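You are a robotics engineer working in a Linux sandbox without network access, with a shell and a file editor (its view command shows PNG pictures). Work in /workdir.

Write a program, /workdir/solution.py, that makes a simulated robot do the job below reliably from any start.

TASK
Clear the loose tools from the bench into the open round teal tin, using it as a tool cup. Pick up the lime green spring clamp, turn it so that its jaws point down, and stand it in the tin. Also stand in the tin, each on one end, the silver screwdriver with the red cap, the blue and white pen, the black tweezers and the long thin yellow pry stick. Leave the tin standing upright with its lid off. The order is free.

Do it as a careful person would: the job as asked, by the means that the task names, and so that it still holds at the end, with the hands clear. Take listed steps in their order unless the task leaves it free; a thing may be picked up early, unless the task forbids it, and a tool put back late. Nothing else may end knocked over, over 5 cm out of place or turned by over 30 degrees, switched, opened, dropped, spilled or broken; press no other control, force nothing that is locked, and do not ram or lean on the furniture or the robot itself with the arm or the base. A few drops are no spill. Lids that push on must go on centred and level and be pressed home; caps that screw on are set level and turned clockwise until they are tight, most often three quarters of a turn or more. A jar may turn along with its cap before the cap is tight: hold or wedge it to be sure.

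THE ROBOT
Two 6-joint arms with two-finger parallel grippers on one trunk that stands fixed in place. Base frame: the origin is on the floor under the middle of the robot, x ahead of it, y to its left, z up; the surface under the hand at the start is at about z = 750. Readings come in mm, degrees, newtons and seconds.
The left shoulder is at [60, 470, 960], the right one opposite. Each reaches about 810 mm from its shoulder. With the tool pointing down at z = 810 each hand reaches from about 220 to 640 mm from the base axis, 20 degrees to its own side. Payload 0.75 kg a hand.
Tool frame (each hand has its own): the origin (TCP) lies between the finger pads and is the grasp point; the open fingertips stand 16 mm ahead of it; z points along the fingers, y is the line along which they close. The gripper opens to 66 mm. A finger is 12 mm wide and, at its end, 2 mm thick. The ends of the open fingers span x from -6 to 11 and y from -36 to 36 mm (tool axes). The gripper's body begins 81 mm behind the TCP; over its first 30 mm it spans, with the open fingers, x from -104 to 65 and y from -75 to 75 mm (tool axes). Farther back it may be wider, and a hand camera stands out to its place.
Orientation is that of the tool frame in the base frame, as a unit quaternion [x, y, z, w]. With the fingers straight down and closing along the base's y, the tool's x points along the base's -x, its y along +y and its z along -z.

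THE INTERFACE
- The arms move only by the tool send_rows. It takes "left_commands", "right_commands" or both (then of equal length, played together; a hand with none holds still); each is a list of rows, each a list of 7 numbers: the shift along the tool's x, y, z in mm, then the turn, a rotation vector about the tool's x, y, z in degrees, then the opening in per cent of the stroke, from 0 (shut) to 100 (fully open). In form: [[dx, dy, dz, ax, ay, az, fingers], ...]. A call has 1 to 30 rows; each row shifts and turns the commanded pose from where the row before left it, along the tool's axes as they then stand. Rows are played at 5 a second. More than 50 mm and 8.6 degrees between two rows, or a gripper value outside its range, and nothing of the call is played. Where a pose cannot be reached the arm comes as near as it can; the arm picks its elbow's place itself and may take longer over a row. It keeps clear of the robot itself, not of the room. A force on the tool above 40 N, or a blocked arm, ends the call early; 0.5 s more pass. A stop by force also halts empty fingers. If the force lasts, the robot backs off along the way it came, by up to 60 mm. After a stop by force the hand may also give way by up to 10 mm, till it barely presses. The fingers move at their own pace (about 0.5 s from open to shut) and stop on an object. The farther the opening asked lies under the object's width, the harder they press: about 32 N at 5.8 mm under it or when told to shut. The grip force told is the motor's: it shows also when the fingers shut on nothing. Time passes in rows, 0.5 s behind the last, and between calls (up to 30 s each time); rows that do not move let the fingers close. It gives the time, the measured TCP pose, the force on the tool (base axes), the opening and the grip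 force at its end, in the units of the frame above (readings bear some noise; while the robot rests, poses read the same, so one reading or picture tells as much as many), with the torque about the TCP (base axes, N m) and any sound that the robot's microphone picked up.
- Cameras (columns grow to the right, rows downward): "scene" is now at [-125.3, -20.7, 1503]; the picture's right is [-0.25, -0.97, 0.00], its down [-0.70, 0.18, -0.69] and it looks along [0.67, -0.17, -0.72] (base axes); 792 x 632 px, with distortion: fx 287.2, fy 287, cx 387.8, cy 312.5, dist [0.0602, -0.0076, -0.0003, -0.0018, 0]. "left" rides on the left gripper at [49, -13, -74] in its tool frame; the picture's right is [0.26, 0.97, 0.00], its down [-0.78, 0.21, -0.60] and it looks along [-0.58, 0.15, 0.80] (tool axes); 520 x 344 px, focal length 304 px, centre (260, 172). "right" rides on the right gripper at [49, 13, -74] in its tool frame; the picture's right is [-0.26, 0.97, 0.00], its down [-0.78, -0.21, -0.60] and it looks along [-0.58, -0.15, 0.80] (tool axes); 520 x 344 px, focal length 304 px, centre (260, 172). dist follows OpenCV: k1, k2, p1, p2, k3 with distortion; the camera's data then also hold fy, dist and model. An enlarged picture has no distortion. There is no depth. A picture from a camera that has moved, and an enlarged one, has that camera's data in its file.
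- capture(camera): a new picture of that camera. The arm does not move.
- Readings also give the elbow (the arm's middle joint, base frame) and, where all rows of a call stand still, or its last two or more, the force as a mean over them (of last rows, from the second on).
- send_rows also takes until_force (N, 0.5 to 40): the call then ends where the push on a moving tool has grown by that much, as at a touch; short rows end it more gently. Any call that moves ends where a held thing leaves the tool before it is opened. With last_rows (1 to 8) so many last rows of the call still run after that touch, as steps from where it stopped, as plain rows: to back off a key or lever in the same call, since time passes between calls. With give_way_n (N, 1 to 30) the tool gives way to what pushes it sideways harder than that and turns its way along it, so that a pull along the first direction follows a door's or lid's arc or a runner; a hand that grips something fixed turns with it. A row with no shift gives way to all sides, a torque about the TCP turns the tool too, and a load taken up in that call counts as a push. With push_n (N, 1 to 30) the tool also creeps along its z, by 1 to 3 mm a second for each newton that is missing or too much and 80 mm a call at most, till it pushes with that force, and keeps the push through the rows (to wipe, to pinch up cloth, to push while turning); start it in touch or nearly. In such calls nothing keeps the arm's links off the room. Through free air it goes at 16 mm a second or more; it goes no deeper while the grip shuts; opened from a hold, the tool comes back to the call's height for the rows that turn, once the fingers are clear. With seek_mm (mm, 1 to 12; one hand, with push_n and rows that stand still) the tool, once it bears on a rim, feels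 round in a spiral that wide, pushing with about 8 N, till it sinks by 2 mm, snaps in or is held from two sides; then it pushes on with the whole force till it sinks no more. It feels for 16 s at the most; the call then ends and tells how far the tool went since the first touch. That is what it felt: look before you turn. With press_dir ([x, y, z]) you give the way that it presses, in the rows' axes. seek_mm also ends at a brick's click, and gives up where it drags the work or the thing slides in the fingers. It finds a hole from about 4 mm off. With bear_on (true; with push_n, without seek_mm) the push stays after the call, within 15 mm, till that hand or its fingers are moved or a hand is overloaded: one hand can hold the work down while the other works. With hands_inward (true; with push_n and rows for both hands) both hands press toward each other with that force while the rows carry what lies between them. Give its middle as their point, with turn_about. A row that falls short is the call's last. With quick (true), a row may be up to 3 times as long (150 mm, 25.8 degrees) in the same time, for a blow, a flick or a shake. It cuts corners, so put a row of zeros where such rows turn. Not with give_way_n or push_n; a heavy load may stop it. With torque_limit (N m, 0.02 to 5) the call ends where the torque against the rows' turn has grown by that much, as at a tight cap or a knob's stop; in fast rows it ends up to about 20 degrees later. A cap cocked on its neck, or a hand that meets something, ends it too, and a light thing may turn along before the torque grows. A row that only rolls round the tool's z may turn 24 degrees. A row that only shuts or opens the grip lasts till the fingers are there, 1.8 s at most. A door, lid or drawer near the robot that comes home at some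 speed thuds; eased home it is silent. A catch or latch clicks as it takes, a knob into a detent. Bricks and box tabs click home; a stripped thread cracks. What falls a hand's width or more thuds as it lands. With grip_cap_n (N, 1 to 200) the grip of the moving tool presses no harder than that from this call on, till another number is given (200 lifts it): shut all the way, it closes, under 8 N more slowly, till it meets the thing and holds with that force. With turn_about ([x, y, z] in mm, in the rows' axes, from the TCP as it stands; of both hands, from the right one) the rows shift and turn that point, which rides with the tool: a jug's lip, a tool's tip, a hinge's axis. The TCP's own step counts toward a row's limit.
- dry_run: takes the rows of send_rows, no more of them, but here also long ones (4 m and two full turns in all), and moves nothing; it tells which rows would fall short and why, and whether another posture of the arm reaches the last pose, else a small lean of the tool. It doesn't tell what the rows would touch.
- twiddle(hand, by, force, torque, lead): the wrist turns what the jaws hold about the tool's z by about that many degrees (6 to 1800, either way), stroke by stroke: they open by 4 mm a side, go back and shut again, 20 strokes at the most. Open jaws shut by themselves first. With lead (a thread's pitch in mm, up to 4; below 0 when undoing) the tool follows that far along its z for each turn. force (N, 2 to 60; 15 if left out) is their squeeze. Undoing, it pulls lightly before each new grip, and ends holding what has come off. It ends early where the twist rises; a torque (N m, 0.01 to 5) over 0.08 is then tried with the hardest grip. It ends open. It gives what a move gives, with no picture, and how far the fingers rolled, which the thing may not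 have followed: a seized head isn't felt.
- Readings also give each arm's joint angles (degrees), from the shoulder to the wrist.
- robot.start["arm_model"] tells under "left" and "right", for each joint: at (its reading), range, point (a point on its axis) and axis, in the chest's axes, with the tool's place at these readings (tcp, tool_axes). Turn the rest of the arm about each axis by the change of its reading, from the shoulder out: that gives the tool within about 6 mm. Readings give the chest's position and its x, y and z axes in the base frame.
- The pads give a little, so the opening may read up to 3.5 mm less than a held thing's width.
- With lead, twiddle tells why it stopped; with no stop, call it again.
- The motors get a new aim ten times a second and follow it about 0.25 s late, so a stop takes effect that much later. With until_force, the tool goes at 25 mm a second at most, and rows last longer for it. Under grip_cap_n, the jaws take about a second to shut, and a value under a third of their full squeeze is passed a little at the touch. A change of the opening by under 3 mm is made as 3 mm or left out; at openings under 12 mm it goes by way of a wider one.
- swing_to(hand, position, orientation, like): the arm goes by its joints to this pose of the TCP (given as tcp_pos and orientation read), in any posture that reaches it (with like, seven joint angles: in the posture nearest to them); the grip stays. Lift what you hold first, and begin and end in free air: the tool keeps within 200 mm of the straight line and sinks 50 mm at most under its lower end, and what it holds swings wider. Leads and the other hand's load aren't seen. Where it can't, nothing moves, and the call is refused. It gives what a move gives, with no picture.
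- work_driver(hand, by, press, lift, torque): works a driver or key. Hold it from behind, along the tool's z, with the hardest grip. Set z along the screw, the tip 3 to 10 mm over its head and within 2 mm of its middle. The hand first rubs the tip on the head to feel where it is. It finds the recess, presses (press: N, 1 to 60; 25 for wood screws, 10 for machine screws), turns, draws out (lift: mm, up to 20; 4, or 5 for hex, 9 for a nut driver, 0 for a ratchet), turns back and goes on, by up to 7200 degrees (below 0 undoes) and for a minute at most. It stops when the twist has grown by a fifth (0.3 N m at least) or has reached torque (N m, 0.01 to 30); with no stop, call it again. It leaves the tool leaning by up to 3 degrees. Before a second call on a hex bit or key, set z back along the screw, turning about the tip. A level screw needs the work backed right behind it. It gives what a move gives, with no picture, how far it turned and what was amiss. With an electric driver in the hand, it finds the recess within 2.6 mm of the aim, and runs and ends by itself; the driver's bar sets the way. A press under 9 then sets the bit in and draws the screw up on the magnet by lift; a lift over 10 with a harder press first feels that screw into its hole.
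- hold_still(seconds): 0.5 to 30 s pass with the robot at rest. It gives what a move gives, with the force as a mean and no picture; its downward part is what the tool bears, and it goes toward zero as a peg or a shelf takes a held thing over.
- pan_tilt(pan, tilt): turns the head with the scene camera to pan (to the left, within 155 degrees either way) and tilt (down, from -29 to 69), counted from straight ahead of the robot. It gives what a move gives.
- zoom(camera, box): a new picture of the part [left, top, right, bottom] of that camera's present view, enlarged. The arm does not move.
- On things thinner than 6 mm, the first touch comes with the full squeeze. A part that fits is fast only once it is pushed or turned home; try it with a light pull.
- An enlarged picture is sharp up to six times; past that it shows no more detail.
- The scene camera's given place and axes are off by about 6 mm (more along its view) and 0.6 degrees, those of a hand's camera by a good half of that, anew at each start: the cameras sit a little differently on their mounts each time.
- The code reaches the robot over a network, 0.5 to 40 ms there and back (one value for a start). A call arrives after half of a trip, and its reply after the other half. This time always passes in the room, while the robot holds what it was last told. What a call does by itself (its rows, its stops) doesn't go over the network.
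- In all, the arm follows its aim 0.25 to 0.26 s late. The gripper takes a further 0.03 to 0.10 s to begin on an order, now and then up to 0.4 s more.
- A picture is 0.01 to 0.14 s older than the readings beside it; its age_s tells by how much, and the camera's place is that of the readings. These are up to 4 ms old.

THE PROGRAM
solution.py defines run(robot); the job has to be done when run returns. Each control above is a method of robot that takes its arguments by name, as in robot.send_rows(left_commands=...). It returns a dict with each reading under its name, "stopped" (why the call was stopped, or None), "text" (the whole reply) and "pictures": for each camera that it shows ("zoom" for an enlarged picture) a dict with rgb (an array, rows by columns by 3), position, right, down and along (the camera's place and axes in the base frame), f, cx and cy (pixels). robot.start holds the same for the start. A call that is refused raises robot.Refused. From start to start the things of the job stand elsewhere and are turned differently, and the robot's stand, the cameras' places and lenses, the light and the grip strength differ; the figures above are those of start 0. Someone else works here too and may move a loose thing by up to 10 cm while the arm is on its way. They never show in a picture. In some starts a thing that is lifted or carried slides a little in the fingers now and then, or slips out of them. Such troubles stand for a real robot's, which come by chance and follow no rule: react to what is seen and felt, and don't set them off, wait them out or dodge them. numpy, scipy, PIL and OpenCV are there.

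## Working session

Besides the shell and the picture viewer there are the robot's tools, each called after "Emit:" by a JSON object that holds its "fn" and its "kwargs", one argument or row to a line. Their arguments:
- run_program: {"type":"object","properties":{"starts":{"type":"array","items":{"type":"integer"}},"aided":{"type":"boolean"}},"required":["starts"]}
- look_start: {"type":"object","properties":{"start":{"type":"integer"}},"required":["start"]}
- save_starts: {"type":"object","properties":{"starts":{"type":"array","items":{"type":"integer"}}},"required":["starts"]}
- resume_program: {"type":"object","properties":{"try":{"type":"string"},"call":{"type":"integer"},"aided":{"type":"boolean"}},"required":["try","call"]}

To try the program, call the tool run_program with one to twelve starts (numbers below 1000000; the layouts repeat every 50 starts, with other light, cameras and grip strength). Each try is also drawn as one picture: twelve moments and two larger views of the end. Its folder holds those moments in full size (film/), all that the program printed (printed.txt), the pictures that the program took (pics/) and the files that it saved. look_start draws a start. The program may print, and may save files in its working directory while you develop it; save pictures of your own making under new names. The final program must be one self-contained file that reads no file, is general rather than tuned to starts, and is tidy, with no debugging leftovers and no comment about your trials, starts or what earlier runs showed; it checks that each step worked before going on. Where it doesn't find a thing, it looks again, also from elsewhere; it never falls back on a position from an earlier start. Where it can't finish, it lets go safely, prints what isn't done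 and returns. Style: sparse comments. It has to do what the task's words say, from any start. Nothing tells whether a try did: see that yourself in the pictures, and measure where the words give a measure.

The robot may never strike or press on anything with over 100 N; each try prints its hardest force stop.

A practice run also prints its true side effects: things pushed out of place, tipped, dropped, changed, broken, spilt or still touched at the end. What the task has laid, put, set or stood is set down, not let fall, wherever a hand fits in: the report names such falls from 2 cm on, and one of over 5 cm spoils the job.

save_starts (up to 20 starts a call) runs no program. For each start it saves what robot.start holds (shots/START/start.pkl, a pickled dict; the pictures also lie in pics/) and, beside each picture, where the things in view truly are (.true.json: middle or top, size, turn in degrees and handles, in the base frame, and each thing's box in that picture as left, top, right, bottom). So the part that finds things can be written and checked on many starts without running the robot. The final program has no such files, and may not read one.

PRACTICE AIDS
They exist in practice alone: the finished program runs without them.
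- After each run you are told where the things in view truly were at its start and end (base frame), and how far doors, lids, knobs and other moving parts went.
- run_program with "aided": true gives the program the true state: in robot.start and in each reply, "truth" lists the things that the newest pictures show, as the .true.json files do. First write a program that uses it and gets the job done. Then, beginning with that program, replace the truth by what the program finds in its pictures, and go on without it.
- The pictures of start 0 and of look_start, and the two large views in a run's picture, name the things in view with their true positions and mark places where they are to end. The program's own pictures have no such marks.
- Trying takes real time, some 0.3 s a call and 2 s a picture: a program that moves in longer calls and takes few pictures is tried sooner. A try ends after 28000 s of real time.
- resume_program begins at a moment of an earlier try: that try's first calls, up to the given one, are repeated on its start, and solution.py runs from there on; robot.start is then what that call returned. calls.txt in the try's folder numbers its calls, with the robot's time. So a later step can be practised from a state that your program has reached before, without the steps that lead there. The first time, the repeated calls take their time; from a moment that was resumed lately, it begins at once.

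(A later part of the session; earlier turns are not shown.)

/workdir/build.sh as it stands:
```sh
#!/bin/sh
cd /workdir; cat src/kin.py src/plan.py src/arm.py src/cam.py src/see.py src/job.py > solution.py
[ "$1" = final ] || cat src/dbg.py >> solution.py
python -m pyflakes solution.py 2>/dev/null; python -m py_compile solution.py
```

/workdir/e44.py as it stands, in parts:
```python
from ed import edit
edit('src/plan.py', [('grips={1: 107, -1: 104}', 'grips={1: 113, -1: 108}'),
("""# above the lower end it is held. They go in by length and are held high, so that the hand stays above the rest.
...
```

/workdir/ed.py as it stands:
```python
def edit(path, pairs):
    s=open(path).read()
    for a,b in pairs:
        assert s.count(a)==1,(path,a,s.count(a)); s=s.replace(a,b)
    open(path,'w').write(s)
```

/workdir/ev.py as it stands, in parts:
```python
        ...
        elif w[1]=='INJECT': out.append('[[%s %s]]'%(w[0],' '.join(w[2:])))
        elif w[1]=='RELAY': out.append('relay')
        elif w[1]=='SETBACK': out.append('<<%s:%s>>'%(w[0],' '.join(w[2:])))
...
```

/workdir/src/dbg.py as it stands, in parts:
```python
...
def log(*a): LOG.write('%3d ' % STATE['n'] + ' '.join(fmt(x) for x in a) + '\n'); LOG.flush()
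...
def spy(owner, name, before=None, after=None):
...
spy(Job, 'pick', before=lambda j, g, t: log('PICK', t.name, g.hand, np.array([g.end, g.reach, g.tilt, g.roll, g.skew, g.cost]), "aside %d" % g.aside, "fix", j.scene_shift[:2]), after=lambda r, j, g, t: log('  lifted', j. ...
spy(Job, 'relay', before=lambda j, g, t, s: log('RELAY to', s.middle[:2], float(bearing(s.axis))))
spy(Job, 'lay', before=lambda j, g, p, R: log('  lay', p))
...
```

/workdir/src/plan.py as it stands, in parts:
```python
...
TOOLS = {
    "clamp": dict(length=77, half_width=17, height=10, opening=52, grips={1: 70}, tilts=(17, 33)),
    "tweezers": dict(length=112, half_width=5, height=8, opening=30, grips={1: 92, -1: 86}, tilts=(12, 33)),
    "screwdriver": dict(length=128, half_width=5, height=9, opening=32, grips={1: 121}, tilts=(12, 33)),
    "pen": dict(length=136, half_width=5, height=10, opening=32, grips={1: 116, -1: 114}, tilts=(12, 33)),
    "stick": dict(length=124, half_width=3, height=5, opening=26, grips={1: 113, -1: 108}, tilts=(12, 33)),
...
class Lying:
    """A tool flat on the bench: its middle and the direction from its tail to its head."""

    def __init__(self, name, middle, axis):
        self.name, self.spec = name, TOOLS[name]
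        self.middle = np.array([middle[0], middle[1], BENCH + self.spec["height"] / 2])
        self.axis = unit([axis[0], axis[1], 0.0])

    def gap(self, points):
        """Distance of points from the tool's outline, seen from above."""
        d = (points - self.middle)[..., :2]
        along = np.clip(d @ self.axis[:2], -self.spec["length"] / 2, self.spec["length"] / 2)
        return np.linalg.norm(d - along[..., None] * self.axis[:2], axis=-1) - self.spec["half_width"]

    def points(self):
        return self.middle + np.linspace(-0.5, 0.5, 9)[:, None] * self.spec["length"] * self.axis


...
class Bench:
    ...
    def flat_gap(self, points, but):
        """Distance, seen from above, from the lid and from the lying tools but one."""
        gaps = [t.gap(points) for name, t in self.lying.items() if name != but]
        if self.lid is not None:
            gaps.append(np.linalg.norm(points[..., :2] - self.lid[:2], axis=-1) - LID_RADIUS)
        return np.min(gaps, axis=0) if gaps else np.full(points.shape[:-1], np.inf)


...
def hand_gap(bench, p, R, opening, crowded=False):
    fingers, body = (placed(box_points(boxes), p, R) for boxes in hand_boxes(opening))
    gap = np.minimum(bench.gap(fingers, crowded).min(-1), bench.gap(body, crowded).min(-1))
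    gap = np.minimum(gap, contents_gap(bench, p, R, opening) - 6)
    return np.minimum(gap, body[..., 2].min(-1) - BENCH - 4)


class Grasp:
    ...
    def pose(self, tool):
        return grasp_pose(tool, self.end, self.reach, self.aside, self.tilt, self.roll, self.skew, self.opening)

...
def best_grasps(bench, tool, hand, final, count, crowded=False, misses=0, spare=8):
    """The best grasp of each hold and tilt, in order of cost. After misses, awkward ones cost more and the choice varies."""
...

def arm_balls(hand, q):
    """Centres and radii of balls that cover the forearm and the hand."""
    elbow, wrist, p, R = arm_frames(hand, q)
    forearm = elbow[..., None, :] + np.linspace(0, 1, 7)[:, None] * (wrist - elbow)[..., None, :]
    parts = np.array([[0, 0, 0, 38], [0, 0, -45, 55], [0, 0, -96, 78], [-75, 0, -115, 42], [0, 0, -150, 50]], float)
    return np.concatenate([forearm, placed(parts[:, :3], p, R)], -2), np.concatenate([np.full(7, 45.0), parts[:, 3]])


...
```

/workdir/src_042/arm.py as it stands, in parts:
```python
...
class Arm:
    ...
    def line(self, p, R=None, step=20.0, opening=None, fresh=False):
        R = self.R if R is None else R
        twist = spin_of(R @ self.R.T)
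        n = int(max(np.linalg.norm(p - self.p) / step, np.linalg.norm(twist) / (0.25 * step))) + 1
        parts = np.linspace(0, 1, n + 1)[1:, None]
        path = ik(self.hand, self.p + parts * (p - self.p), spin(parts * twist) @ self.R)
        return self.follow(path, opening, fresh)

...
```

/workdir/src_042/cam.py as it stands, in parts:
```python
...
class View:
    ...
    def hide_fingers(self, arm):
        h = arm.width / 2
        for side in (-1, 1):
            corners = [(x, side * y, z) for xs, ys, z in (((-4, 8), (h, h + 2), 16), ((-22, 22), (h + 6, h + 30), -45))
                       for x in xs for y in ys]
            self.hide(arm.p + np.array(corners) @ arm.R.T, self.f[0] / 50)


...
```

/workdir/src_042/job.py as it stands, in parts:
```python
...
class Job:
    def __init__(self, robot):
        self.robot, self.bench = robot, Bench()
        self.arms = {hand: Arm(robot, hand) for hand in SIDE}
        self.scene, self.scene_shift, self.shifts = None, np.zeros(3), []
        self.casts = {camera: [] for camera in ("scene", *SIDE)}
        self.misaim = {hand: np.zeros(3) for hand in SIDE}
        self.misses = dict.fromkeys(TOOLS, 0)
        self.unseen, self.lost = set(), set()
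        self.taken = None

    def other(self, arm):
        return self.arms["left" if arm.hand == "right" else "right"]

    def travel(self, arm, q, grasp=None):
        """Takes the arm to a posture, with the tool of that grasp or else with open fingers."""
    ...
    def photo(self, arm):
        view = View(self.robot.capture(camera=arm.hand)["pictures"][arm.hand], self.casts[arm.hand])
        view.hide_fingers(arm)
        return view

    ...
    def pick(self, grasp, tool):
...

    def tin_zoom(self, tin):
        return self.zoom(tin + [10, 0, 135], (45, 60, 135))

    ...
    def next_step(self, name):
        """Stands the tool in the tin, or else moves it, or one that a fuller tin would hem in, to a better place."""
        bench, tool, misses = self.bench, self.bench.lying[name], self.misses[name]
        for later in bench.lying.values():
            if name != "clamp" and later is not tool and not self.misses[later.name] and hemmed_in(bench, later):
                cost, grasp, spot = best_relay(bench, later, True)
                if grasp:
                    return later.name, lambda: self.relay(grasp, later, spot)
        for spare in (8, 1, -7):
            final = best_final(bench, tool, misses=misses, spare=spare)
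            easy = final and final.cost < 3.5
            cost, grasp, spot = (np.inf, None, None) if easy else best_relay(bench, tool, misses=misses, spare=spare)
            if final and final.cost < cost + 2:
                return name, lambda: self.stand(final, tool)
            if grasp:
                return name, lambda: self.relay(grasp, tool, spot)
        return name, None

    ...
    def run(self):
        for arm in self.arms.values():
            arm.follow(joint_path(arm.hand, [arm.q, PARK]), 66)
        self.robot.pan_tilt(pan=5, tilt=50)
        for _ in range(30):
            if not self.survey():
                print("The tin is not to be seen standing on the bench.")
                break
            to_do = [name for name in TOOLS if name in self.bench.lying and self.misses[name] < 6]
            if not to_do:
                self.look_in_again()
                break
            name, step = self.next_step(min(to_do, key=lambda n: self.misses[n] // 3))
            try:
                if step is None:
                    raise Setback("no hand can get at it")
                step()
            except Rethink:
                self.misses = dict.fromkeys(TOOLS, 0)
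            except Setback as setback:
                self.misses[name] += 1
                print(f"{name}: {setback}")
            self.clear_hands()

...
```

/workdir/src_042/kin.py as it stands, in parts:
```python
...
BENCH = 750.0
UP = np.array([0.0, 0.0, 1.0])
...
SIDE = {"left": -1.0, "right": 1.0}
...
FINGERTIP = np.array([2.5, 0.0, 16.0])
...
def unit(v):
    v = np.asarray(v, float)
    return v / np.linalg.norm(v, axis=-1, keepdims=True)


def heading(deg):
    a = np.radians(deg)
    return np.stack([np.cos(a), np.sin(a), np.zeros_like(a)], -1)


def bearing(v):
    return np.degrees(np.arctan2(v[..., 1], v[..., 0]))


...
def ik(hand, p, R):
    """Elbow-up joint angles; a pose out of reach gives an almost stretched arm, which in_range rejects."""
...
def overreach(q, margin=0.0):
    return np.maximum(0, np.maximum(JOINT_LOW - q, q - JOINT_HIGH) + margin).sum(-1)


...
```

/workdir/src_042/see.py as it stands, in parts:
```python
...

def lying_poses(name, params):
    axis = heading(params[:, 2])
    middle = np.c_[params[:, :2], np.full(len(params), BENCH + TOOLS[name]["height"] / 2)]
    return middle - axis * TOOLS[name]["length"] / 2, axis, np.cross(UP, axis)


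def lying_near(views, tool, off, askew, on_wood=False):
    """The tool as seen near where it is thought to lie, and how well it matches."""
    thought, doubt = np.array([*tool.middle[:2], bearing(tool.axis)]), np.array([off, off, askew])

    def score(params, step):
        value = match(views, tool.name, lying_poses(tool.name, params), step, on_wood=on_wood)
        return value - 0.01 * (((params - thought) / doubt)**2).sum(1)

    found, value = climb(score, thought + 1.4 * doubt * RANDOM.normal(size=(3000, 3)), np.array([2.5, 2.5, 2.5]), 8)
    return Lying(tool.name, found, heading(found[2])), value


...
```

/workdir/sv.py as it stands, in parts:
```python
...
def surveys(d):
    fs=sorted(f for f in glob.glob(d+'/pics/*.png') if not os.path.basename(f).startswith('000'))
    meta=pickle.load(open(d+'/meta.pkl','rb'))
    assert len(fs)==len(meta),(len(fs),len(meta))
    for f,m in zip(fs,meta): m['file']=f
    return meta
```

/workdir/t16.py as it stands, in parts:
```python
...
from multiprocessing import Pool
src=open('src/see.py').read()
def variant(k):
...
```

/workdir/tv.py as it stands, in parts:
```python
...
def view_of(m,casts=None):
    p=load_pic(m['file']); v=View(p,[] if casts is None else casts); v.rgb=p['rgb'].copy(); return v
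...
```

```bash
cd /workdir && cat > e45.py <<'EOF'
from ed import edit
edit('src/plan.py', [
('''    """A tool flat on the bench: its middle and the direction from its tail to its head."""

    def __init__(self, name, middle, axis):
        self.name, self.spec = name, TOOLS[name]
''', '''    """A tool on the bench: its middle and the direction from its tail to its head.
    A clamp on its edge has one handle above the other."""

    def __init__(self, name, middle, axis, on_edge=False):
        self.name, self.spec, self.on_edge = name, TOOLS[name], on_edge
'''),
('''def arm_balls(hand, q):''', '''def tipping_stroke(bench, hand, R, tool):
    """The ends of a push with shut fingers across the upper handle of a clamp on its edge, toward the freer side."""
    handle = (tool.middle - 25 * tool.axis) * [1, 1, 0] + (BENCH + 19) * UP
    ways = np.outer([-1, 1], np.cross(UP, tool.axis))
    strokes = handle + np.array([-28, 22])[:, None] * ways[:, None] - R @ FINGERTIP
    room = np.minimum(bench.flat_gap(handle + 30 * ways, tool.name), hand_gap(bench, strokes, R, 0).min(1))
    return strokes[(room - overreach(ik(hand, strokes, R)).sum(1)).argmax()]


def arm_balls(hand, q):''')])
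edit('src/see.py', [
('''def lying_poses(name, params):
    axis = heading(params[:, 2])
    middle = np.c_[params[:, :2], np.full(len(params), BENCH + TOOLS[name]["height"] / 2)]
    return middle - axis * TOOLS[name]["length"] / 2, axis, np.cross(UP, axis)
''', '''def lying_poses(name, params, on_edge=False):
    axis = heading(params[:, 2])
    middle = np.c_[params[:, :2], np.full(len(params), BENCH + TOOLS[name]["height"] / 2)]
    across = np.cross(UP, axis)
    if on_edge:
        middle, axis, across = middle + 6 * UP, unit(axis - 0.155 * UP), unit(UP + 0.155 * axis)
    return middle - axis * TOOLS[name]["length"] / 2, axis, across
'''),
('lying_poses(tool.name, params), step, on_wood=on_wood)', 'lying_poses(tool.name, params, tool.on_edge), step, on_wood=on_wood)'),
('    return Lying(tool.name, found, heading(found[2])), value\n', '''    return Lying(tool.name, found, heading(found[2]), tool.on_edge), value


def on_edge_near(view, clamp):
    """The best match for the clamp on its edge, pointing either way."""
    fits = [lying_near([view], Lying(clamp.name, clamp.middle, end * clamp.axis, True), 16, 12) for end in (1, -1)]
    return max(fits, key=lambda fit: fit[1])
''')])
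EOF
PYTHONPATH=. python e45.py && cat > t46.py <<'EOF'
"""Flat against on-edge match in the first hand picture of every clamp pick."""
from sv import *
import types
from multiprocessing import Pool
def job(d):
    out=[]
    try: M=surveys(d)
    except Exception: return out
    L=[l.split() for l in open(d+'/log.txt')]
    picks=[(int(w[0]),w[3],' '.join(w[4:9])) for w in L if len(w)>3 and w[1]=='PICK' and w[2]=='clamp']
    casts={'left':[],'right':[]}
    for n,hand,g in picks:
        m=next((m for m in M if m['n']>n and any(f['tag']=='near' for f in m.get('fits',[]))),None)
        if m is None or m['n']>n+4: continue
        f=[f for f in m['fits'] if f['tag']=='near'][0]; v=view_of(m,casts[hand])
        s=SIDE[hand]; A=Rotation.from_matrix(np.array([[-0.26*s,0.97,0],[-0.78,-0.21*s,-0.6],[-0.58,-0.15*s,0.8]]).T).as_matrix()
        R=v.axes@A.T; v.hide_fingers(types.SimpleNamespace(p=v.position-R@[49,13*s,-74],R=R,width=66))
        t=Lying('clamp',f['prior']['middle'],f['prior']['axis'])
        a,va=lying_near([v],t,16,6); b,vb=on_edge_near(v,t)
        out.append((vb-va,va,vb,d[5:],m['n'],g,np.round(b.middle[:2]),round(float(bearing(b.axis)))))
    return out
if __name__=='__main__':
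    ds=sorted(d for d in glob.glob('runs/0[34]*') if os.path.exists(d+'/meta.pkl'))
    R=sorted(sum(Pool(4).map(job,ds),[]),key=lambda r:-r[0]); print(len(R))
    for r in R[:24]: print('%.2f flat %.2f edge %.2f'%r[:3],*r[3:])
    print(np.percentile([r[0] for r in R],[5,25,50,75,90])*100)
EOF
time python t46.py
```

```text
175
0.32 flat 0.50 edge 0.81 045_start93 428 [-1.0 43.0 0.0 0.0 0.0 [435.  87.] 32
0.25 flat 0.27 edge 0.52 045_start93 469 [1.0 69.0 0.0 0.0 0.0 [438.  85.] 11
0.21 flat 0.47 edge 0.68 045_start93 485 [-1.0 43.0 12.0 0.0 0.0 [441.  82.] 14
0.11 flat 0.40 edge 0.51 045_start93 418 [1.0 69.0 24.0 0.0 0.0 [441.  86.] 32
0.11 flat 0.26 edge 0.37 036_start122 52 [1.0 70.0 17.0 0.0 0.0 [ 497. -191.] -85
0.11 flat 0.44 edge 0.56 038_start179 8 [1.0 69.0 12.0 12.0 0.0 [444. 110.] 15
0.11 flat 0.46 edge 0.57 038_start179 53 [1.0 70.0 22.3 0.0 0.0 [398. 258.] 75
0.08 flat 0.11 edge 0.19 034_start112 59 [1.0 70.0 22.3 0.0 0.0 [414. -26.] 115
0.07 flat 0.44 edge 0.52 045_start93 79 [1.0 70.0 27.7 0.0 0.0 [441.  86.] 30
0.07 flat 0.30 edge 0.37 045_start88 8 [1.0 70.0 17.0 0.0 0.0 [558. -93.] 173
0.07 flat 0.07 edge 0.14 036_start121 15 [1.0 69.0 0.0 -12.0 0.0 [517. -26.] -91
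0.07 flat 0.07 edge 0.14 036_start121 22 [1.0 69.0 0.0 -12.0 0.0 [517. -26.] -89
0.06 flat 0.37 edge 0.44 045_start93 104 [1.0 70.0 27.7 0.0 0.0 [443.  88.] 30
0.06 flat 0.10 edge 0.16 036_start121 8 [1.0 69.0 0.0 -16.0 0.0 [516. -26.] -90
0.06 flat 0.09 edge 0.15 037_start121 9 [1.0 69.0 0.0 -16.0 0.0 [516. -27.] -89
0.06 flat 0.46 edge 0.52 045_start93 528 [1.0 69.0 12.0 -4.0 0.0 [403.  91.] 89
0.06 flat 0.45 edge 0.50 045_start270 22 [1.0 69.0 12.0 -16.0 0.0 [528. -47.] -103
0.06 flat 0.09 edge 0.15 038_start121 8 [1.0 69.0 0.0 -16.0 0.0 [517. -28.] -91
0.05 flat 0.40 edge 0.45 045_start93 51 [1.0 70.0 22.3 0.0 0.0 [442.  87.] 32
0.05 flat 0.51 edge 0.56 037_start131 49 [1.0 70.0 22.3 0.0 0.0 [453.  56.] 82
0.05 flat 0.51 edge 0.55 037_start129 44 [1.0 70.0 22.3 0.0 0.0 [407. 236.] 48
0.05 flat 0.52 edge 0.57 037_start129 8 [1.0 69.0 24.0 12.0 0.0 [440. 123.] 36
0.03 flat 0.28 edge 0.31 037_start121 15 [1.0 69.0 0.0 -16.0 0.0 [517. -25.] -92
0.02 flat 0.45 edge 0.47 034_start117 8 [1.0 70.0 17.0 0.0 0.0 [ 446. -182.] 5
[-37.3 -30.8 -19.   -5.5   5.5]
real	0m24.717s
user	0m43.454s
sys	0m1.572s
```

```bash
cd /workdir && cat > e46.py <<'EOF'
from ed import edit
edit('src/job.py', [
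('''        self.taken = None

    def other(self, arm):''', '''        self.taken, self.clamp_disturbed = None, False

    def other(self, arm):'''),
('''    def tin_zoom(self, tin):''', '''    def lay_flat(self, clamp):
        """Looks along the whole clamp and, if it is on its edge, pushes it over onto its side."""
        self.clamp_disturbed = False
        grasps = [grasp for hand in SIDE for grasp in best_grasps(self.bench, clamp, hand, False, 1)]
        if not grasps:
            return
        grasp = min(grasps, key=lambda g: g.cost)
        arm, R = self.arms[grasp.hand], grasp.pose(clamp)[1]
        self.travel(arm, ik(arm.hand, clamp.middle + R @ [25, 0, -85], R))
        view = self.photo(arm)
        seen, value = on_edge_near(view, clamp)
        if value > max(0.35, lying_near([view], clamp, 16, 6)[1]):
            start, end = tipping_stroke(self.bench, arm.hand, R, seen)
            arm.line(start + 45 * UP, R, step=10, opening=0)
            for p in (start, end, end + 50 * UP):
                arm.line(p, R, step=6)

    def tin_zoom(self, tin):'''),
('''        for later in bench.lying.values():
''', '''        if name == "clamp" and self.clamp_disturbed:
            return name, lambda: self.lay_flat(tool)
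        for later in bench.lying.values():
'''),
('''                self.misses[name] += 1
''', '''                self.misses[name] += 1
                self.clamp_disturbed |= name == "clamp"
'''),
('for _ in range(30):', 'for _ in range(36):'),
])
edit('src/dbg.py', [("spy(Job, 'relay',", """spy(Job, 'lay_flat', before=lambda j, t: log('LAYFLAT', t.middle[:2], float(bearing(t.axis))))
spy(G, 'tipping_stroke', after=lambda r, b, h, R, t: log('TIP', h, r))
spy(Job, 'relay',""")])
edit('ev.py', [("        elif w[1]=='RELAY'", "        elif w[1] in('LAYFLAT','TIP'): out.append('{%s %s}'%(w[0],w[1]))\n        elif w[1]=='RELAY'")])
EOF
PYTHONPATH=. python e46.py && ./build.sh && grep -n "" runs/045_start93/calls.txt | sed -n 1,3p | cut -c1-150; sed -n 44,50p runs/045_start93/calls.txt | cut -c1-100
```

```text
1:1 2.0 s send_rows
2:2 6.5 s send_rows
3:3 7.7 s pan_tilt
44 63.3 s send_rows
45 64.9 s send_rows
46 69.7 s send_rows
47 69.8 s capture
48 70.0 s zoom
49 70.1 s zoom
50 81.0 s send_rows
```

Emit:
{"fn": "run_program", "kwargs": {
  "starts": [93]
}}

```text
start 93: the program ran to its end; ended at 628 s after 503 calls; force stops 0; side effects: none; picture: runs/046_start93/film.png
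truly, at the start (base frame, mm): lime spring clamp middle [410.0, 66.0, 755.0], turned -120.0 degrees; teal tin top [549.0, 163.0, 754.0], turned 133.0 degrees; red capped screwdriver middle [347.0, 68.0, 755.0], turned 100.0 degrees; blue pen middle [339.0, -88.0, 755.0], turned -52.0 degrees; black tweezers middle [345.0, 181.0, 754.0], turned 31.0 degrees; yellow pry stick middle [416.0, 178.0, 752.0], turned -90.0 degrees; clamp arm middle [395.0, 73.0, 755.0], turned to -0.0 degrees (shut 0.0, open 28.0); black tweezers leg middle [347.0, 177.0, 754.0], turned to -0.0 degrees (shut 0.0, open 4.0); teal tin lid middle [500.0, 330.0, 755.0], turned -90.0 degrees; glue brush middle [570.0, -112.0, 754.0], turned -90.0 degrees; test button middle [595.0, -25.0, 773.0], slid to -0.0 (shut 0.0, open 2.0); teal tin middle [549.0, 163.0, 781.0], turned 133.0 degrees; heating plate switch middle [613.0, 260.0, 782.0], turned to -9.0 degrees (shut -9.0, open 9.0); shielded earpiece speaker middle [597.0, 330.0, 754.0], turned -88.0 degrees; speaker tester middle [625.0, 5.0, 763.0], turned -90.0 degrees; heat dial middle [603.0, 114.0, 779.0], turned to 0.0 degrees (shut 0.0, open 180.0)
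truly, at the end (base frame, mm): lime spring clamp middle [561.0, 160.0, 793.0], turned -72.0 degrees; teal tin top [546.0, 163.0, 754.0], turned 134.0 degrees; red capped screwdriver middle [535.0, 173.0, 803.0], turned 105.0 degrees; blue pen middle [563.0, 176.0, 812.0], turned 174.0 degrees; black tweezers middle [559.0, 169.0, 799.0], turned -5.0 degrees; yellow pry stick middle [537.0, 143.0, 808.0], turned -62.0 degrees; squeezed glue tube middle [448.0, 594.0, 757.0], turned -90.0 degrees; teal tin lid middle [500.0, 330.0, 755.0], turned -90.0 degrees; right white box middle [542.0, 632.0, 778.0], turned -93.0 degrees; blue test board middle [573.0, 494.0, 757.0], turned -44.0 degrees; curing button middle [620.0, -490.0, 813.0], slid to -0.0 (shut 0.0, open 2.0); removed phone display middle [574.0, 669.0, 807.0], turned -128.0 degrees; white film scrap middle [471.0, 740.0, 763.0], turned -60.0 degrees; red capped screwdriver swivel middle [525.0, 210.0, 855.0], turned to -64.3 degrees (shut 0.0, open 360.0); glue pot lid middle [588.0, -353.0, 766.0], turned -90.0 degrees; large foam tray middle [471.0, 749.0, 761.0], turned -95.0 degrees
truly, parts that move: clamp arm turns from 0 (shut) to 28 (open) degrees: -0 at the start, -0 to 28 on the way, -0 at the end; black tweezers leg turns from 0 (shut) to 4 (open) degrees: -0 at the start, -0 to 3.9 on the way, -0 at the end; test button slides from 0 (shut) to 2 (open) mm: -0 at the start, -0 to -0 on the way, -0 at the end; heating plate switch turns from -9 (shut) to 9 (open) degrees: -9 at the start, -9 to -9 on the way, -9 at the end; heat dial turns from 0 (shut) to 180 (open) degrees: 0 at the start, 0 to 0 on the way, 0 at the end; curing button slides from 0 (shut) to 2 (open) mm: -0 at the start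, -0 to -0 on the way, -0 at the end; red capped screwdriver swivel turns from 0 (shut) to 360 (open) degrees: -0 at the start, -64.3 to -0 on the way, -64.3 at the end; cleaner start button slides from 0 (shut) to 2 (open) mm: -0 at the start, -0 to -0 on the way, -0 at the end
```

```bash
cd /workdir && ls && cat build.sh && wc -l src/*.py && ls runs | tail -20
```

```text
__pycache__
build.sh
chk.py
ds.py
e43.py
e44.py
e45.py
e46.py
ed.py
ev.py
fe.py
fin.py
final_030.py
final_039.py
final_040.py
final_042.py
lay.py
lg.sh
log.txt
mont.py
mv.py
mv2.py
ok.py
ortho.py
pics
plat.py
runs
shots
show.py
solution.py
src
src_025
src_029
src_034
src_037
src_040
src_042
start0
sv.py
t1.py
t10.py
t11.py
t12.py
t13.py
t14.py
t15.py
t16.py
t17.py
t18.py
t19.py
t2.py
t20.py
t21.py
t22.py
t23.py
t24.py
t25.py
t26.py
t27.py
t28.py
t29.py
t3.py
t30.py
t31.py
t32.py
t33.py
t34.py
t35.py
t36.py
t37.py
t38.py
t39.py
t4.py
t40.py
t41.py
t42.py
t43.py
t44.py
t45.py
t46.py
t5.py
t6.py
t7.py
t8.py
t9.py
tc.py
tplan.py
tplan2.py
trace.txt
tt.py
tv.py
v
#!/bin/sh
cd /workdir; cat src/kin.py src/plan.py src/arm.py src/cam.py src/see.py src/job.py > solution.py
[ "$1" = final ] || cat src/dbg.py >> solution.py
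python -m pyflakes solution.py 2>/dev/null; python -m py_compile solution.py
    99 src/arm.py
   133 src/cam.py
    88 src/cam_old.py
   110 src/dbg.py
    21 src/exp.py
    31 src/inject.py
    13 src/inject2.py
   409 src/job.py
   129 src/kin.py
    18 src/only.py
   436 src/plan.py
   366 src/plan_old.py
   171 src/proto.py
   365 src/see.py
    41 src/t1.py
    51 src/t2.py
  2481 total
043_start6
044_start12
044_start15
044_start19
044_start23
044_start27
044_start31
044_start4
044_start7
045_start252
045_start259
045_start263
045_start270
045_start277704
045_start85
045_start88
045_start90
045_start93
045_start97
046_start93
```

```bash
cd /workdir && cat src/job.py
```

```text
# ---------------------------------------------------------------- the job

class Setback(Exception):
    """A step did not work out; the job goes on from a fresh look at the bench."""


class Rethink(Exception):
    """What the hand has seen calls for a new plan."""


class Job:
    def __init__(self, robot):
        self.robot, self.bench = robot, Bench()
        self.arms = {hand: Arm(robot, hand) for hand in SIDE}
        self.scene, self.scene_shift, self.shifts = None, np.zeros(3), []
        self.casts = {camera: [] for camera in ("scene", *SIDE)}
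        self.misaim = {hand: np.zeros(3) for hand in SIDE}
        self.misses = dict.fromkeys(TOOLS, 0)
        self.unseen, self.lost = set(), set()
        self.taken, self.clamp_disturbed = None, False

    def other(self, arm):
        return self.arms["left" if arm.hand == "right" else "right"]

    def travel(self, arm, q, grasp=None):
        """Takes the arm to a posture, with the tool of that grasp or else with open fingers."""
        other = self.other(arm)
        for _ in range(3):
            width, load = (arm.width, grasp.load()) if grasp else (66, None)
            path = route(self.bench, arm.hand, arm.q, q, width, load, arm_balls(other.hand, other.q))
            arrived = arm.follow(path, None if grasp else 66)
            if grasp:
                self.check_hold(arm)
            if arrived:
                return
            arm.line(arm.p + 40 * UP, fresh=True)
        raise Setback("the arm is hindered")

    def park(self, arm):
        if np.abs(arm.q - PARK).max() > 5:
            self.travel(arm, PARK)
            arm.resync()

    def check_hold(self, arm):
        """A tool lost over the tin is taken to be in it, until it is seen elsewhere."""
        if arm.width < 1.0:
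            tool, self.taken = self.taken[0].hanging(arm.p, arm.R), None
            if np.linalg.norm((tool.foot - self.bench.tin)[:2]) < TIN_RADIUS:
                tool.foot[2] = TIN_FLOOR
                self.bench.standing[tool.name] = tool
                self.unseen.add(tool.name)
                self.lost.add(tool.name)
            raise Setback("it is not in the fingers")

    def photo(self, arm):
        view = View(self.robot.capture(camera=arm.hand)["pictures"][arm.hand], self.casts[arm.hand])
        view.hide_fingers(arm)
        return view

    def look_ahead(self):
        """The head camera's error is taken to be the mean of the shifts at which the hands have found the tools."""
        self.scene_shift = sum(self.shifts, np.zeros(3)) / (len(self.shifts) + 0.2)
        self.scene = View(self.robot.capture(camera="scene")["pictures"]["scene"], self.casts["scene"], self.scene_shift)

    def zoom(self, centre, half):
        uv = self.scene.project(box_corners(np.asarray(centre, float), np.asarray(half, float)))
        low, high = uv.min(0), uv.max(0)
        size = np.clip(max((high - low) / self.scene.size), 1 / 7, 1) * self.scene.size
        corner = np.clip((low + high - size) / 2, 0, self.scene.size - size)
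        reply = self.robot.zoom(camera="scene", box=[int(v) for v in (*corner, *(corner + size))])
        return View(reply["pictures"]["zoom"], self.casts["scene"], self.scene_shift)

    def further_views(self):
        """Pictures of the outskirts of the work area, then from the hands, which see behind things."""
        for x, y in ((620, -420), (680, 60), (620, 520), (380, -480), (380, 560)):
            yield self.zoom((x, y, BENCH), (190, 250, 0))
        if self.bench.room is None:
            return
        for hand, y in (("right", -300), ("right", -100), ("left", 100), ("left", 350)):
            arm = self.arms[hand]
            outward = unit([480, y, 0] - SHOULDER[hand] * [1, 1, 0])
            R = turn("z", bearing(outward) + 180) @ turn("x", 180) @ turn("y", 8)
            self.travel(arm, ik(hand, np.array([480, y, BENCH + 220]) - 60 * outward, R))
            view = self.photo(arm)
            self.park(arm)
            yield view

    def move_tin(self, place):
        for tool in self.bench.standing.values():
            tool.foot = tool.foot + place - self.bench.tin
        self.bench.tin = place

    def find_tin(self, views):
        """Seeks the tin in all of each view; where it was last seen, a weaker match will do."""
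        last = self.bench.tin
        fits = [tin_near([view], spots_of(view, "teal", TIN_RIM, 30000)) for view in views]
        if last is not None:
            fits += [tin_near([view], last[None]) for view in views]
        fits = [(place, value) for place, value in fits
                if value > 0.36 or value > 0.2 and last is not None and np.linalg.norm(place - last) < 15]
        if fits:
            self.move_tin(max(fits, key=lambda fit: fit[1])[0])
        return bool(fits)

    def find_tools(self, views):
        """Seeks all the tools on the bench; looks further while one is in doubt, or seen neither there nor in the tin."""
        bench = self.bench
        best = {name: 0.55 if name in bench.standing and name not in self.unseen else 0.42 for name in TOOLS}
        for count, view in enumerate(itertools.chain(views, self.further_views()), 1):
            hide_tin(bench, view)
            # Tools lie in the open or in front of it; each one found widens the open area.
            free = ndimage.maximum_filter(bench.room, (25, 13), origin=(-6, 0)) > 20
            for name in best:
                tool, value = lying_anywhere(view, name, lambda p: chart_value(free, p))
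                if value > best[name]:
                    best[name], bench.lying[name] = value, tool
                    bench.standing.pop(name, None)
            if count >= len(views):
                in_tin = set(bench.standing) - self.unseen
                best = {name: value for name, value in best.items() if value < 0.55 and name not in in_tin}
                draw_charts(bench, self.scene)
                if not best:
                    break

    def survey(self):
        bench = self.bench
        self.look_ahead()
        views = [self.zoom((480, y, BENCH), (205, 260, 0)) for y in (-170, 280)]
        if not (self.find_tin(views) or any(self.find_tin([view]) for view in self.further_views())):
            return False
        for view in views:
            hide_tin(bench, view)
        lid, value = max(map(find_lid, views), key=lambda f: f[1])
        bench.lid, bench.lying = lid if value > 0.6 else None, {}
        draw_charts(bench, self.scene)
        self.find_tools(views)
        return True

    def pick(self, grasp, tool):
        arm = self.arms[grasp.hand]
        p, R = grasp.pose(tool)
        self.travel(arm, ik(arm.hand, p + 50 * UP, R))
        seen, value = lying_near([self.photo(arm)], tool, 16, 6)
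        shift = grasp.pose(seen)[0] - p
        if value < 0.05 or np.linalg.norm(shift) > 45 or seen.axis @ tool.axis < 0.95:
            raise Setback("it is not where it was")
        self.shifts.append(self.scene_shift + shift)
        if len(self.shifts) == 1 and np.linalg.norm(shift) > 12:
            raise Rethink
        for _ in range(3):
            p, R = grasp.pose(seen)
            if not in_range(ik(arm.hand, p, R) - [0, 0, 4, 0, 0, 0]):
                raise Setback("it is out of reach that way")
            arm.line(p + 24 * UP, R, step=10, opening=grasp.opening)
            arm.line(p + 16 * UP, R, step=5)
            seen, value = lying_near([self.photo(arm)], seen, 5, 2.5)
            p = grasp.pose(seen)[0]
            astray = np.linalg.norm((p - arm.p)[:2])
            if value < 0.11 or astray < 4:
                break
        if value < 0.11 or astray > 9:
            raise Setback("the hand is not over it")
        # Closing in two stages centres the tool, and lets the fingertips settle on the bench beside it.
        arm.feel(p - 18 * UP)
        light_touch = arm.lag() - 3
        arm.grip(arm.opening, 1, rise=3)
        arm.grip(max(14, grasp.opening - 0.5 * abs(grasp.skew) - 14), 2)
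        arm.feel(p - 18 * UP)
        arm.grip(arm.opening, 1, rise=np.clip(arm.lag() - light_touch, 3, 8))
        arm.grip(0, 5)
        self.taken = (grasp, arm.p, arm.R)
        arm.line(arm.p + 50 * UP, step=10, fresh=True)
        self.check_hold(arm)

    def lay(self, grasp, p, R):
        arm = self.arms[grasp.hand]
        self.travel(arm, ik(arm.hand, p + 45 * UP, R), grasp)
        arm.line(p + 12 * UP, R, step=10)
        arm.feel(p - 14 * UP)
        arm.grip(0, 2, rise=12)
        arm.grip(max(grasp.opening - 0.5 * abs(grasp.skew), arm.width + 16), 3)
        self.taken = None
        arm.line(arm.p + 50 * UP, step=12, fresh=True)

    def relay(self, grasp, tool, spot):
        self.pick(grasp, tool)
        self.lay(grasp, *grasp.laying_pose(spot))

    def lay_flat(self, clamp):
        """Looks along the whole clamp and, if it is on its edge, pushes it over onto its side."""
        self.clamp_disturbed = False
        grasps = [grasp for hand in SIDE for grasp in best_grasps(self.bench, clamp, hand, False, 1)]
        if not grasps:
            return
        grasp = min(grasps, key=lambda g: g.cost)
        arm, R = self.arms[grasp.hand], grasp.pose(clamp)[1]
        self.travel(arm, ik(arm.hand, clamp.middle + R @ [25, 0, -85], R))
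        view = self.photo(arm)
        seen, value = on_edge_near(view, clamp)
        if value > max(0.35, lying_near([view], clamp, 16, 6)[1]):
            start, end = tipping_stroke(self.bench, arm.hand, R, seen)
            arm.line(start + 45 * UP, R, step=10, opening=0)
            for p in (start, end, end + 50 * UP):
                arm.line(p, R, step=6)

    def tin_zoom(self, tin):
        return self.zoom(tin + [10, 0, 135], (45, 60, 135))

    def watch(self, arm):
        """Looks at the tin and its contents with the head and with the free hand; returns both views."""
        bench = self.bench
        spot = bench.tin
        scene = self.tin_zoom(spot)
        if not self.find_tin([scene]):
            if not self.find_tin([self.zoom(spot + [0, 0, 30], (150, 150, 30))]):
                raise Setback("the tin is not in sight")
        if np.linalg.norm(bench.tin - spot) > 20:
            return None
        target = bench.tin + [0, 0, 92]
        for _ in range(3):
            q = watch_posture(bench, arm.hand, target + self.misaim[arm.hand])
            if q is None:
                break
            if np.abs(q - arm.q).max() > 3:
                self.travel(arm, q)
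            side = self.photo(arm)
            position, axes = side.position, side.axes
            if align_on_tin(side, bench.tin) < 0.35:
                self.misaim[arm.hand] = RANDOM.normal(size=3) * 20
                continue
            misaim = position + axes @ side.axes.T @ (target - side.position) - target
            change, self.misaim[arm.hand] = misaim - self.misaim[arm.hand], misaim
            if np.linalg.norm(np.cross(change, unit(target - position))) < 25:
                self.check_contents([scene, side])
                return [scene, side], spot
        raise Setback("the free hand does not see the tin")

    def check_contents(self, views):
        for name, tool in self.bench.standing.items():
            seen, value = standing_near(views, tool, self.bench.tin, 8)
            self.unseen.discard(name)
            if value > SEEN_IN_TIN[name] + 0.12 * (name in self.lost):
                self.bench.standing[name] = seen
            else:
                self.unseen.add(name)

    def look_in_again(self):
        """Looks into the tin with each hand in turn, while a tool has not been seen there."""
        for arm in self.arms.values():
            doubtful = self.unseen & set(self.bench.standing)
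            if doubtful:
                self.watch(arm)
                self.unseen &= doubtful
                self.park(arm)

    def waiting_pose(self, grasp):
        """The held tool upright beside the tin, higher than all that is in it."""
        azimuth = AZIMUTHS[azimuth_costs(self.bench, grasp).argmin()]
        R = grasp.upright(azimuth, np.array([10.0, 0, 0]))
        foot = self.bench.tin * [1, 1, 0] - 75 * heading(SIDE[grasp.hand] * azimuth) + (self.bench.top() + 32) * UP
        return ik(grasp.hand, foot - R @ grasp.foot, R)

    def measure_hold(self, grasp, earlier, spot, off, askew):
        """Corrects the grasp's idea of where the tool hangs, from both cameras."""
        arm = self.arms[grasp.hand]
        self.check_hold(arm)
        views = [view.since(old, spot) for view, old in zip([self.tin_zoom(spot), self.photo(self.other(arm))], earlier)]
        tin, value = tin_near(views, self.bench.tin[None])
        if value < 0.25 or np.linalg.norm(tin - self.bench.tin) > 5:
            return False
        thought = grasp.hanging(arm.p, arm.R)
        for wider in (1, 2.5):
            tool, value = held_near(views, thought, grasp.reach, self.bench.tin, wider * off, wider * askew)
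            if value > (0.12 if tool.name == "screwdriver" else 0.2):
                grasp.foot, grasp.toward = arm.R.T @ (tool.foot - arm.p), -arm.R.T @ tool.rise
                return True
        return False

    def lower_in(self, grasp, earlier, spot, blocked):
        """One try at the floor of the tin; returns whether the tool's foot got there."""
        arm, bench = self.arms[grasp.hand], self.bench
        high = bench.top() + 30

        def foot():
            return arm.p + arm.R @ grasp.foot

        def on_line():
            return np.linalg.norm(np.cross(foot() - floor, rise)) < 11

        def hold_at(z, step):
            arm.line(floor + rise * (z - TIN_FLOOR) / rise[2] - R @ grasp.foot, R, step)

        floor, R, rise = way_in(bench, grasp, blocked)
        hold_at(high, 20)
        if not self.measure_hold(grasp, earlier, spot, 12, 5):
            return False
        floor, R, rise = way_in(bench, grasp, blocked)
        hold_at(high - 3, 12)
        hold_at(TIN_RIM + 24, 10)
        if self.measure_hold(grasp, earlier, spot, 3, 2):
            hold_at(foot()[2] - 3, 8)
            if on_line():
                # The clamp is so short that the fingers would reach the rim if it were pressed to the floor.
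                arm.feel(floor + (9 if grasp.name == "clamp" else -13) * rise, rise, grasp.foot, 3.0)
                self.check_hold(arm)
            if on_line() and foot()[2] < TIN_FLOOR + min(10 + 2 * len(blocked), 16):
                return True
            blocked.append(foot() if on_line() else floor)
        arm.line(arm.p + rise * (high - foot()[2]) / rise[2], step=10, fresh=True)
        return False

    def stand(self, grasp, tool):
        arm, bench = self.arms[grasp.hand], self.bench
        self.pick(grasp, tool)
        blocked = []
        for _ in range(10):
            self.travel(arm, self.waiting_pose(grasp), grasp)
            watched = self.watch(self.other(arm))
            if watched and self.lower_in(grasp, *watched, blocked):
                break
        else:
            raise Setback("no way into the tin was found")
        bench.standing[tool.name] = grasp.hanging(arm.p, arm.R)
        del bench.lying[tool.name]
        self.lost.discard(tool.name)
        arm.grip(0, 2, rise=10)
        arm.grip(40 if tool.name == "clamp" else arm.width + 18, 4)
        self.taken = None
        # A rising finger could lift the screwdriver out again by its cap.
        back = 45 * unit(arm.R[:, 2] * [-1, -1, 0]) if tool.name == "screwdriver" else 25 * UP - 30 * arm.R[:, 2]
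        arm.line(arm.p + back, step=8, fresh=True)
        arm.line(arm.p - 45 * arm.R[:, 2] + 30 * UP)
        self.watch(self.other(arm))

    def next_step(self, name):
        """Stands the tool in the tin, or else moves it, or one that a fuller tin would hem in, to a better place."""
        bench, tool, misses = self.bench, self.bench.lying[name], self.misses[name]
        if name == "clamp" and self.clamp_disturbed:
            return name, lambda: self.lay_flat(tool)
        for later in bench.lying.values():
            if name != "clamp" and later is not tool and not self.misses[later.name] and hemmed_in(bench, later):
                cost, grasp, spot = best_relay(bench, later, True)
                if grasp:
                    return later.name, lambda: self.relay(grasp, later, spot)
        for spare in (8, 1, -7):
            final = best_final(bench, tool, misses=misses, spare=spare)
            easy = final and final.cost < 3.5
            cost, grasp, spot = (np.inf, None, None) if easy else best_relay(bench, tool, misses=misses, spare=spare)
            if final and final.cost < cost + 2:
                return name, lambda: self.stand(final, tool)
            if grasp:
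                return name, lambda: self.relay(grasp, tool, spot)
        return name, None

    def clear_hands(self):
        """Lays a tool still in hand back where it was taken, and parks both arms."""
        if self.taken:
            self.park(self.other(self.arms[self.taken[0].hand]))
            with contextlib.suppress(Setback):
                self.lay(*self.taken)
        for arm in sorted(self.arms.values(), key=lambda a: -SIDE[a.hand] * a.p[1]):
            if arm.p[2] < BENCH + 40:
                arm.line(arm.p + 40 * UP, step=10, fresh=True)
            self.park(arm)

    def run(self):
        for arm in self.arms.values():
            arm.follow(joint_path(arm.hand, [arm.q, PARK]), 66)
        self.robot.pan_tilt(pan=5, tilt=50)
        for _ in range(36):
            if not self.survey():
                print("The tin is not to be seen standing on the bench.")
                break
            to_do = [name for name in TOOLS if name in self.bench.lying and self.misses[name] < 6]
            if not to_do:
                self.look_in_again()
                break
            name, step = self.next_step(min(to_do, key=lambda n: self.misses[n] // 3))
            try:
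                if step is None:
                    raise Setback("no hand can get at it")
                step()
            except Rethink:
                self.misses = dict.fromkeys(TOOLS, 0)
            except Setback as setback:
                self.misses[name] += 1
                self.clamp_disturbed |= name == "clamp"
                print(f"{name}: {setback}")
            self.clear_hands()

    def report(self):
        for name in TOOLS:
            if name not in self.bench.standing:
                print(f"Not done: standing the {name} in the tin.")
            elif name in self.unseen:
                print(f"In doubt: the last look did not confirm that the {name} stands in the tin.")


def run(robot):
    job = Job(robot)
    try:
        job.run()
    except (Setback, robot.Refused) as trouble:
        print(f"Stopped: {trouble}")
        with contextlib.suppress(Setback, robot.Refused):
            job.clear_hands()
    job.report()
```

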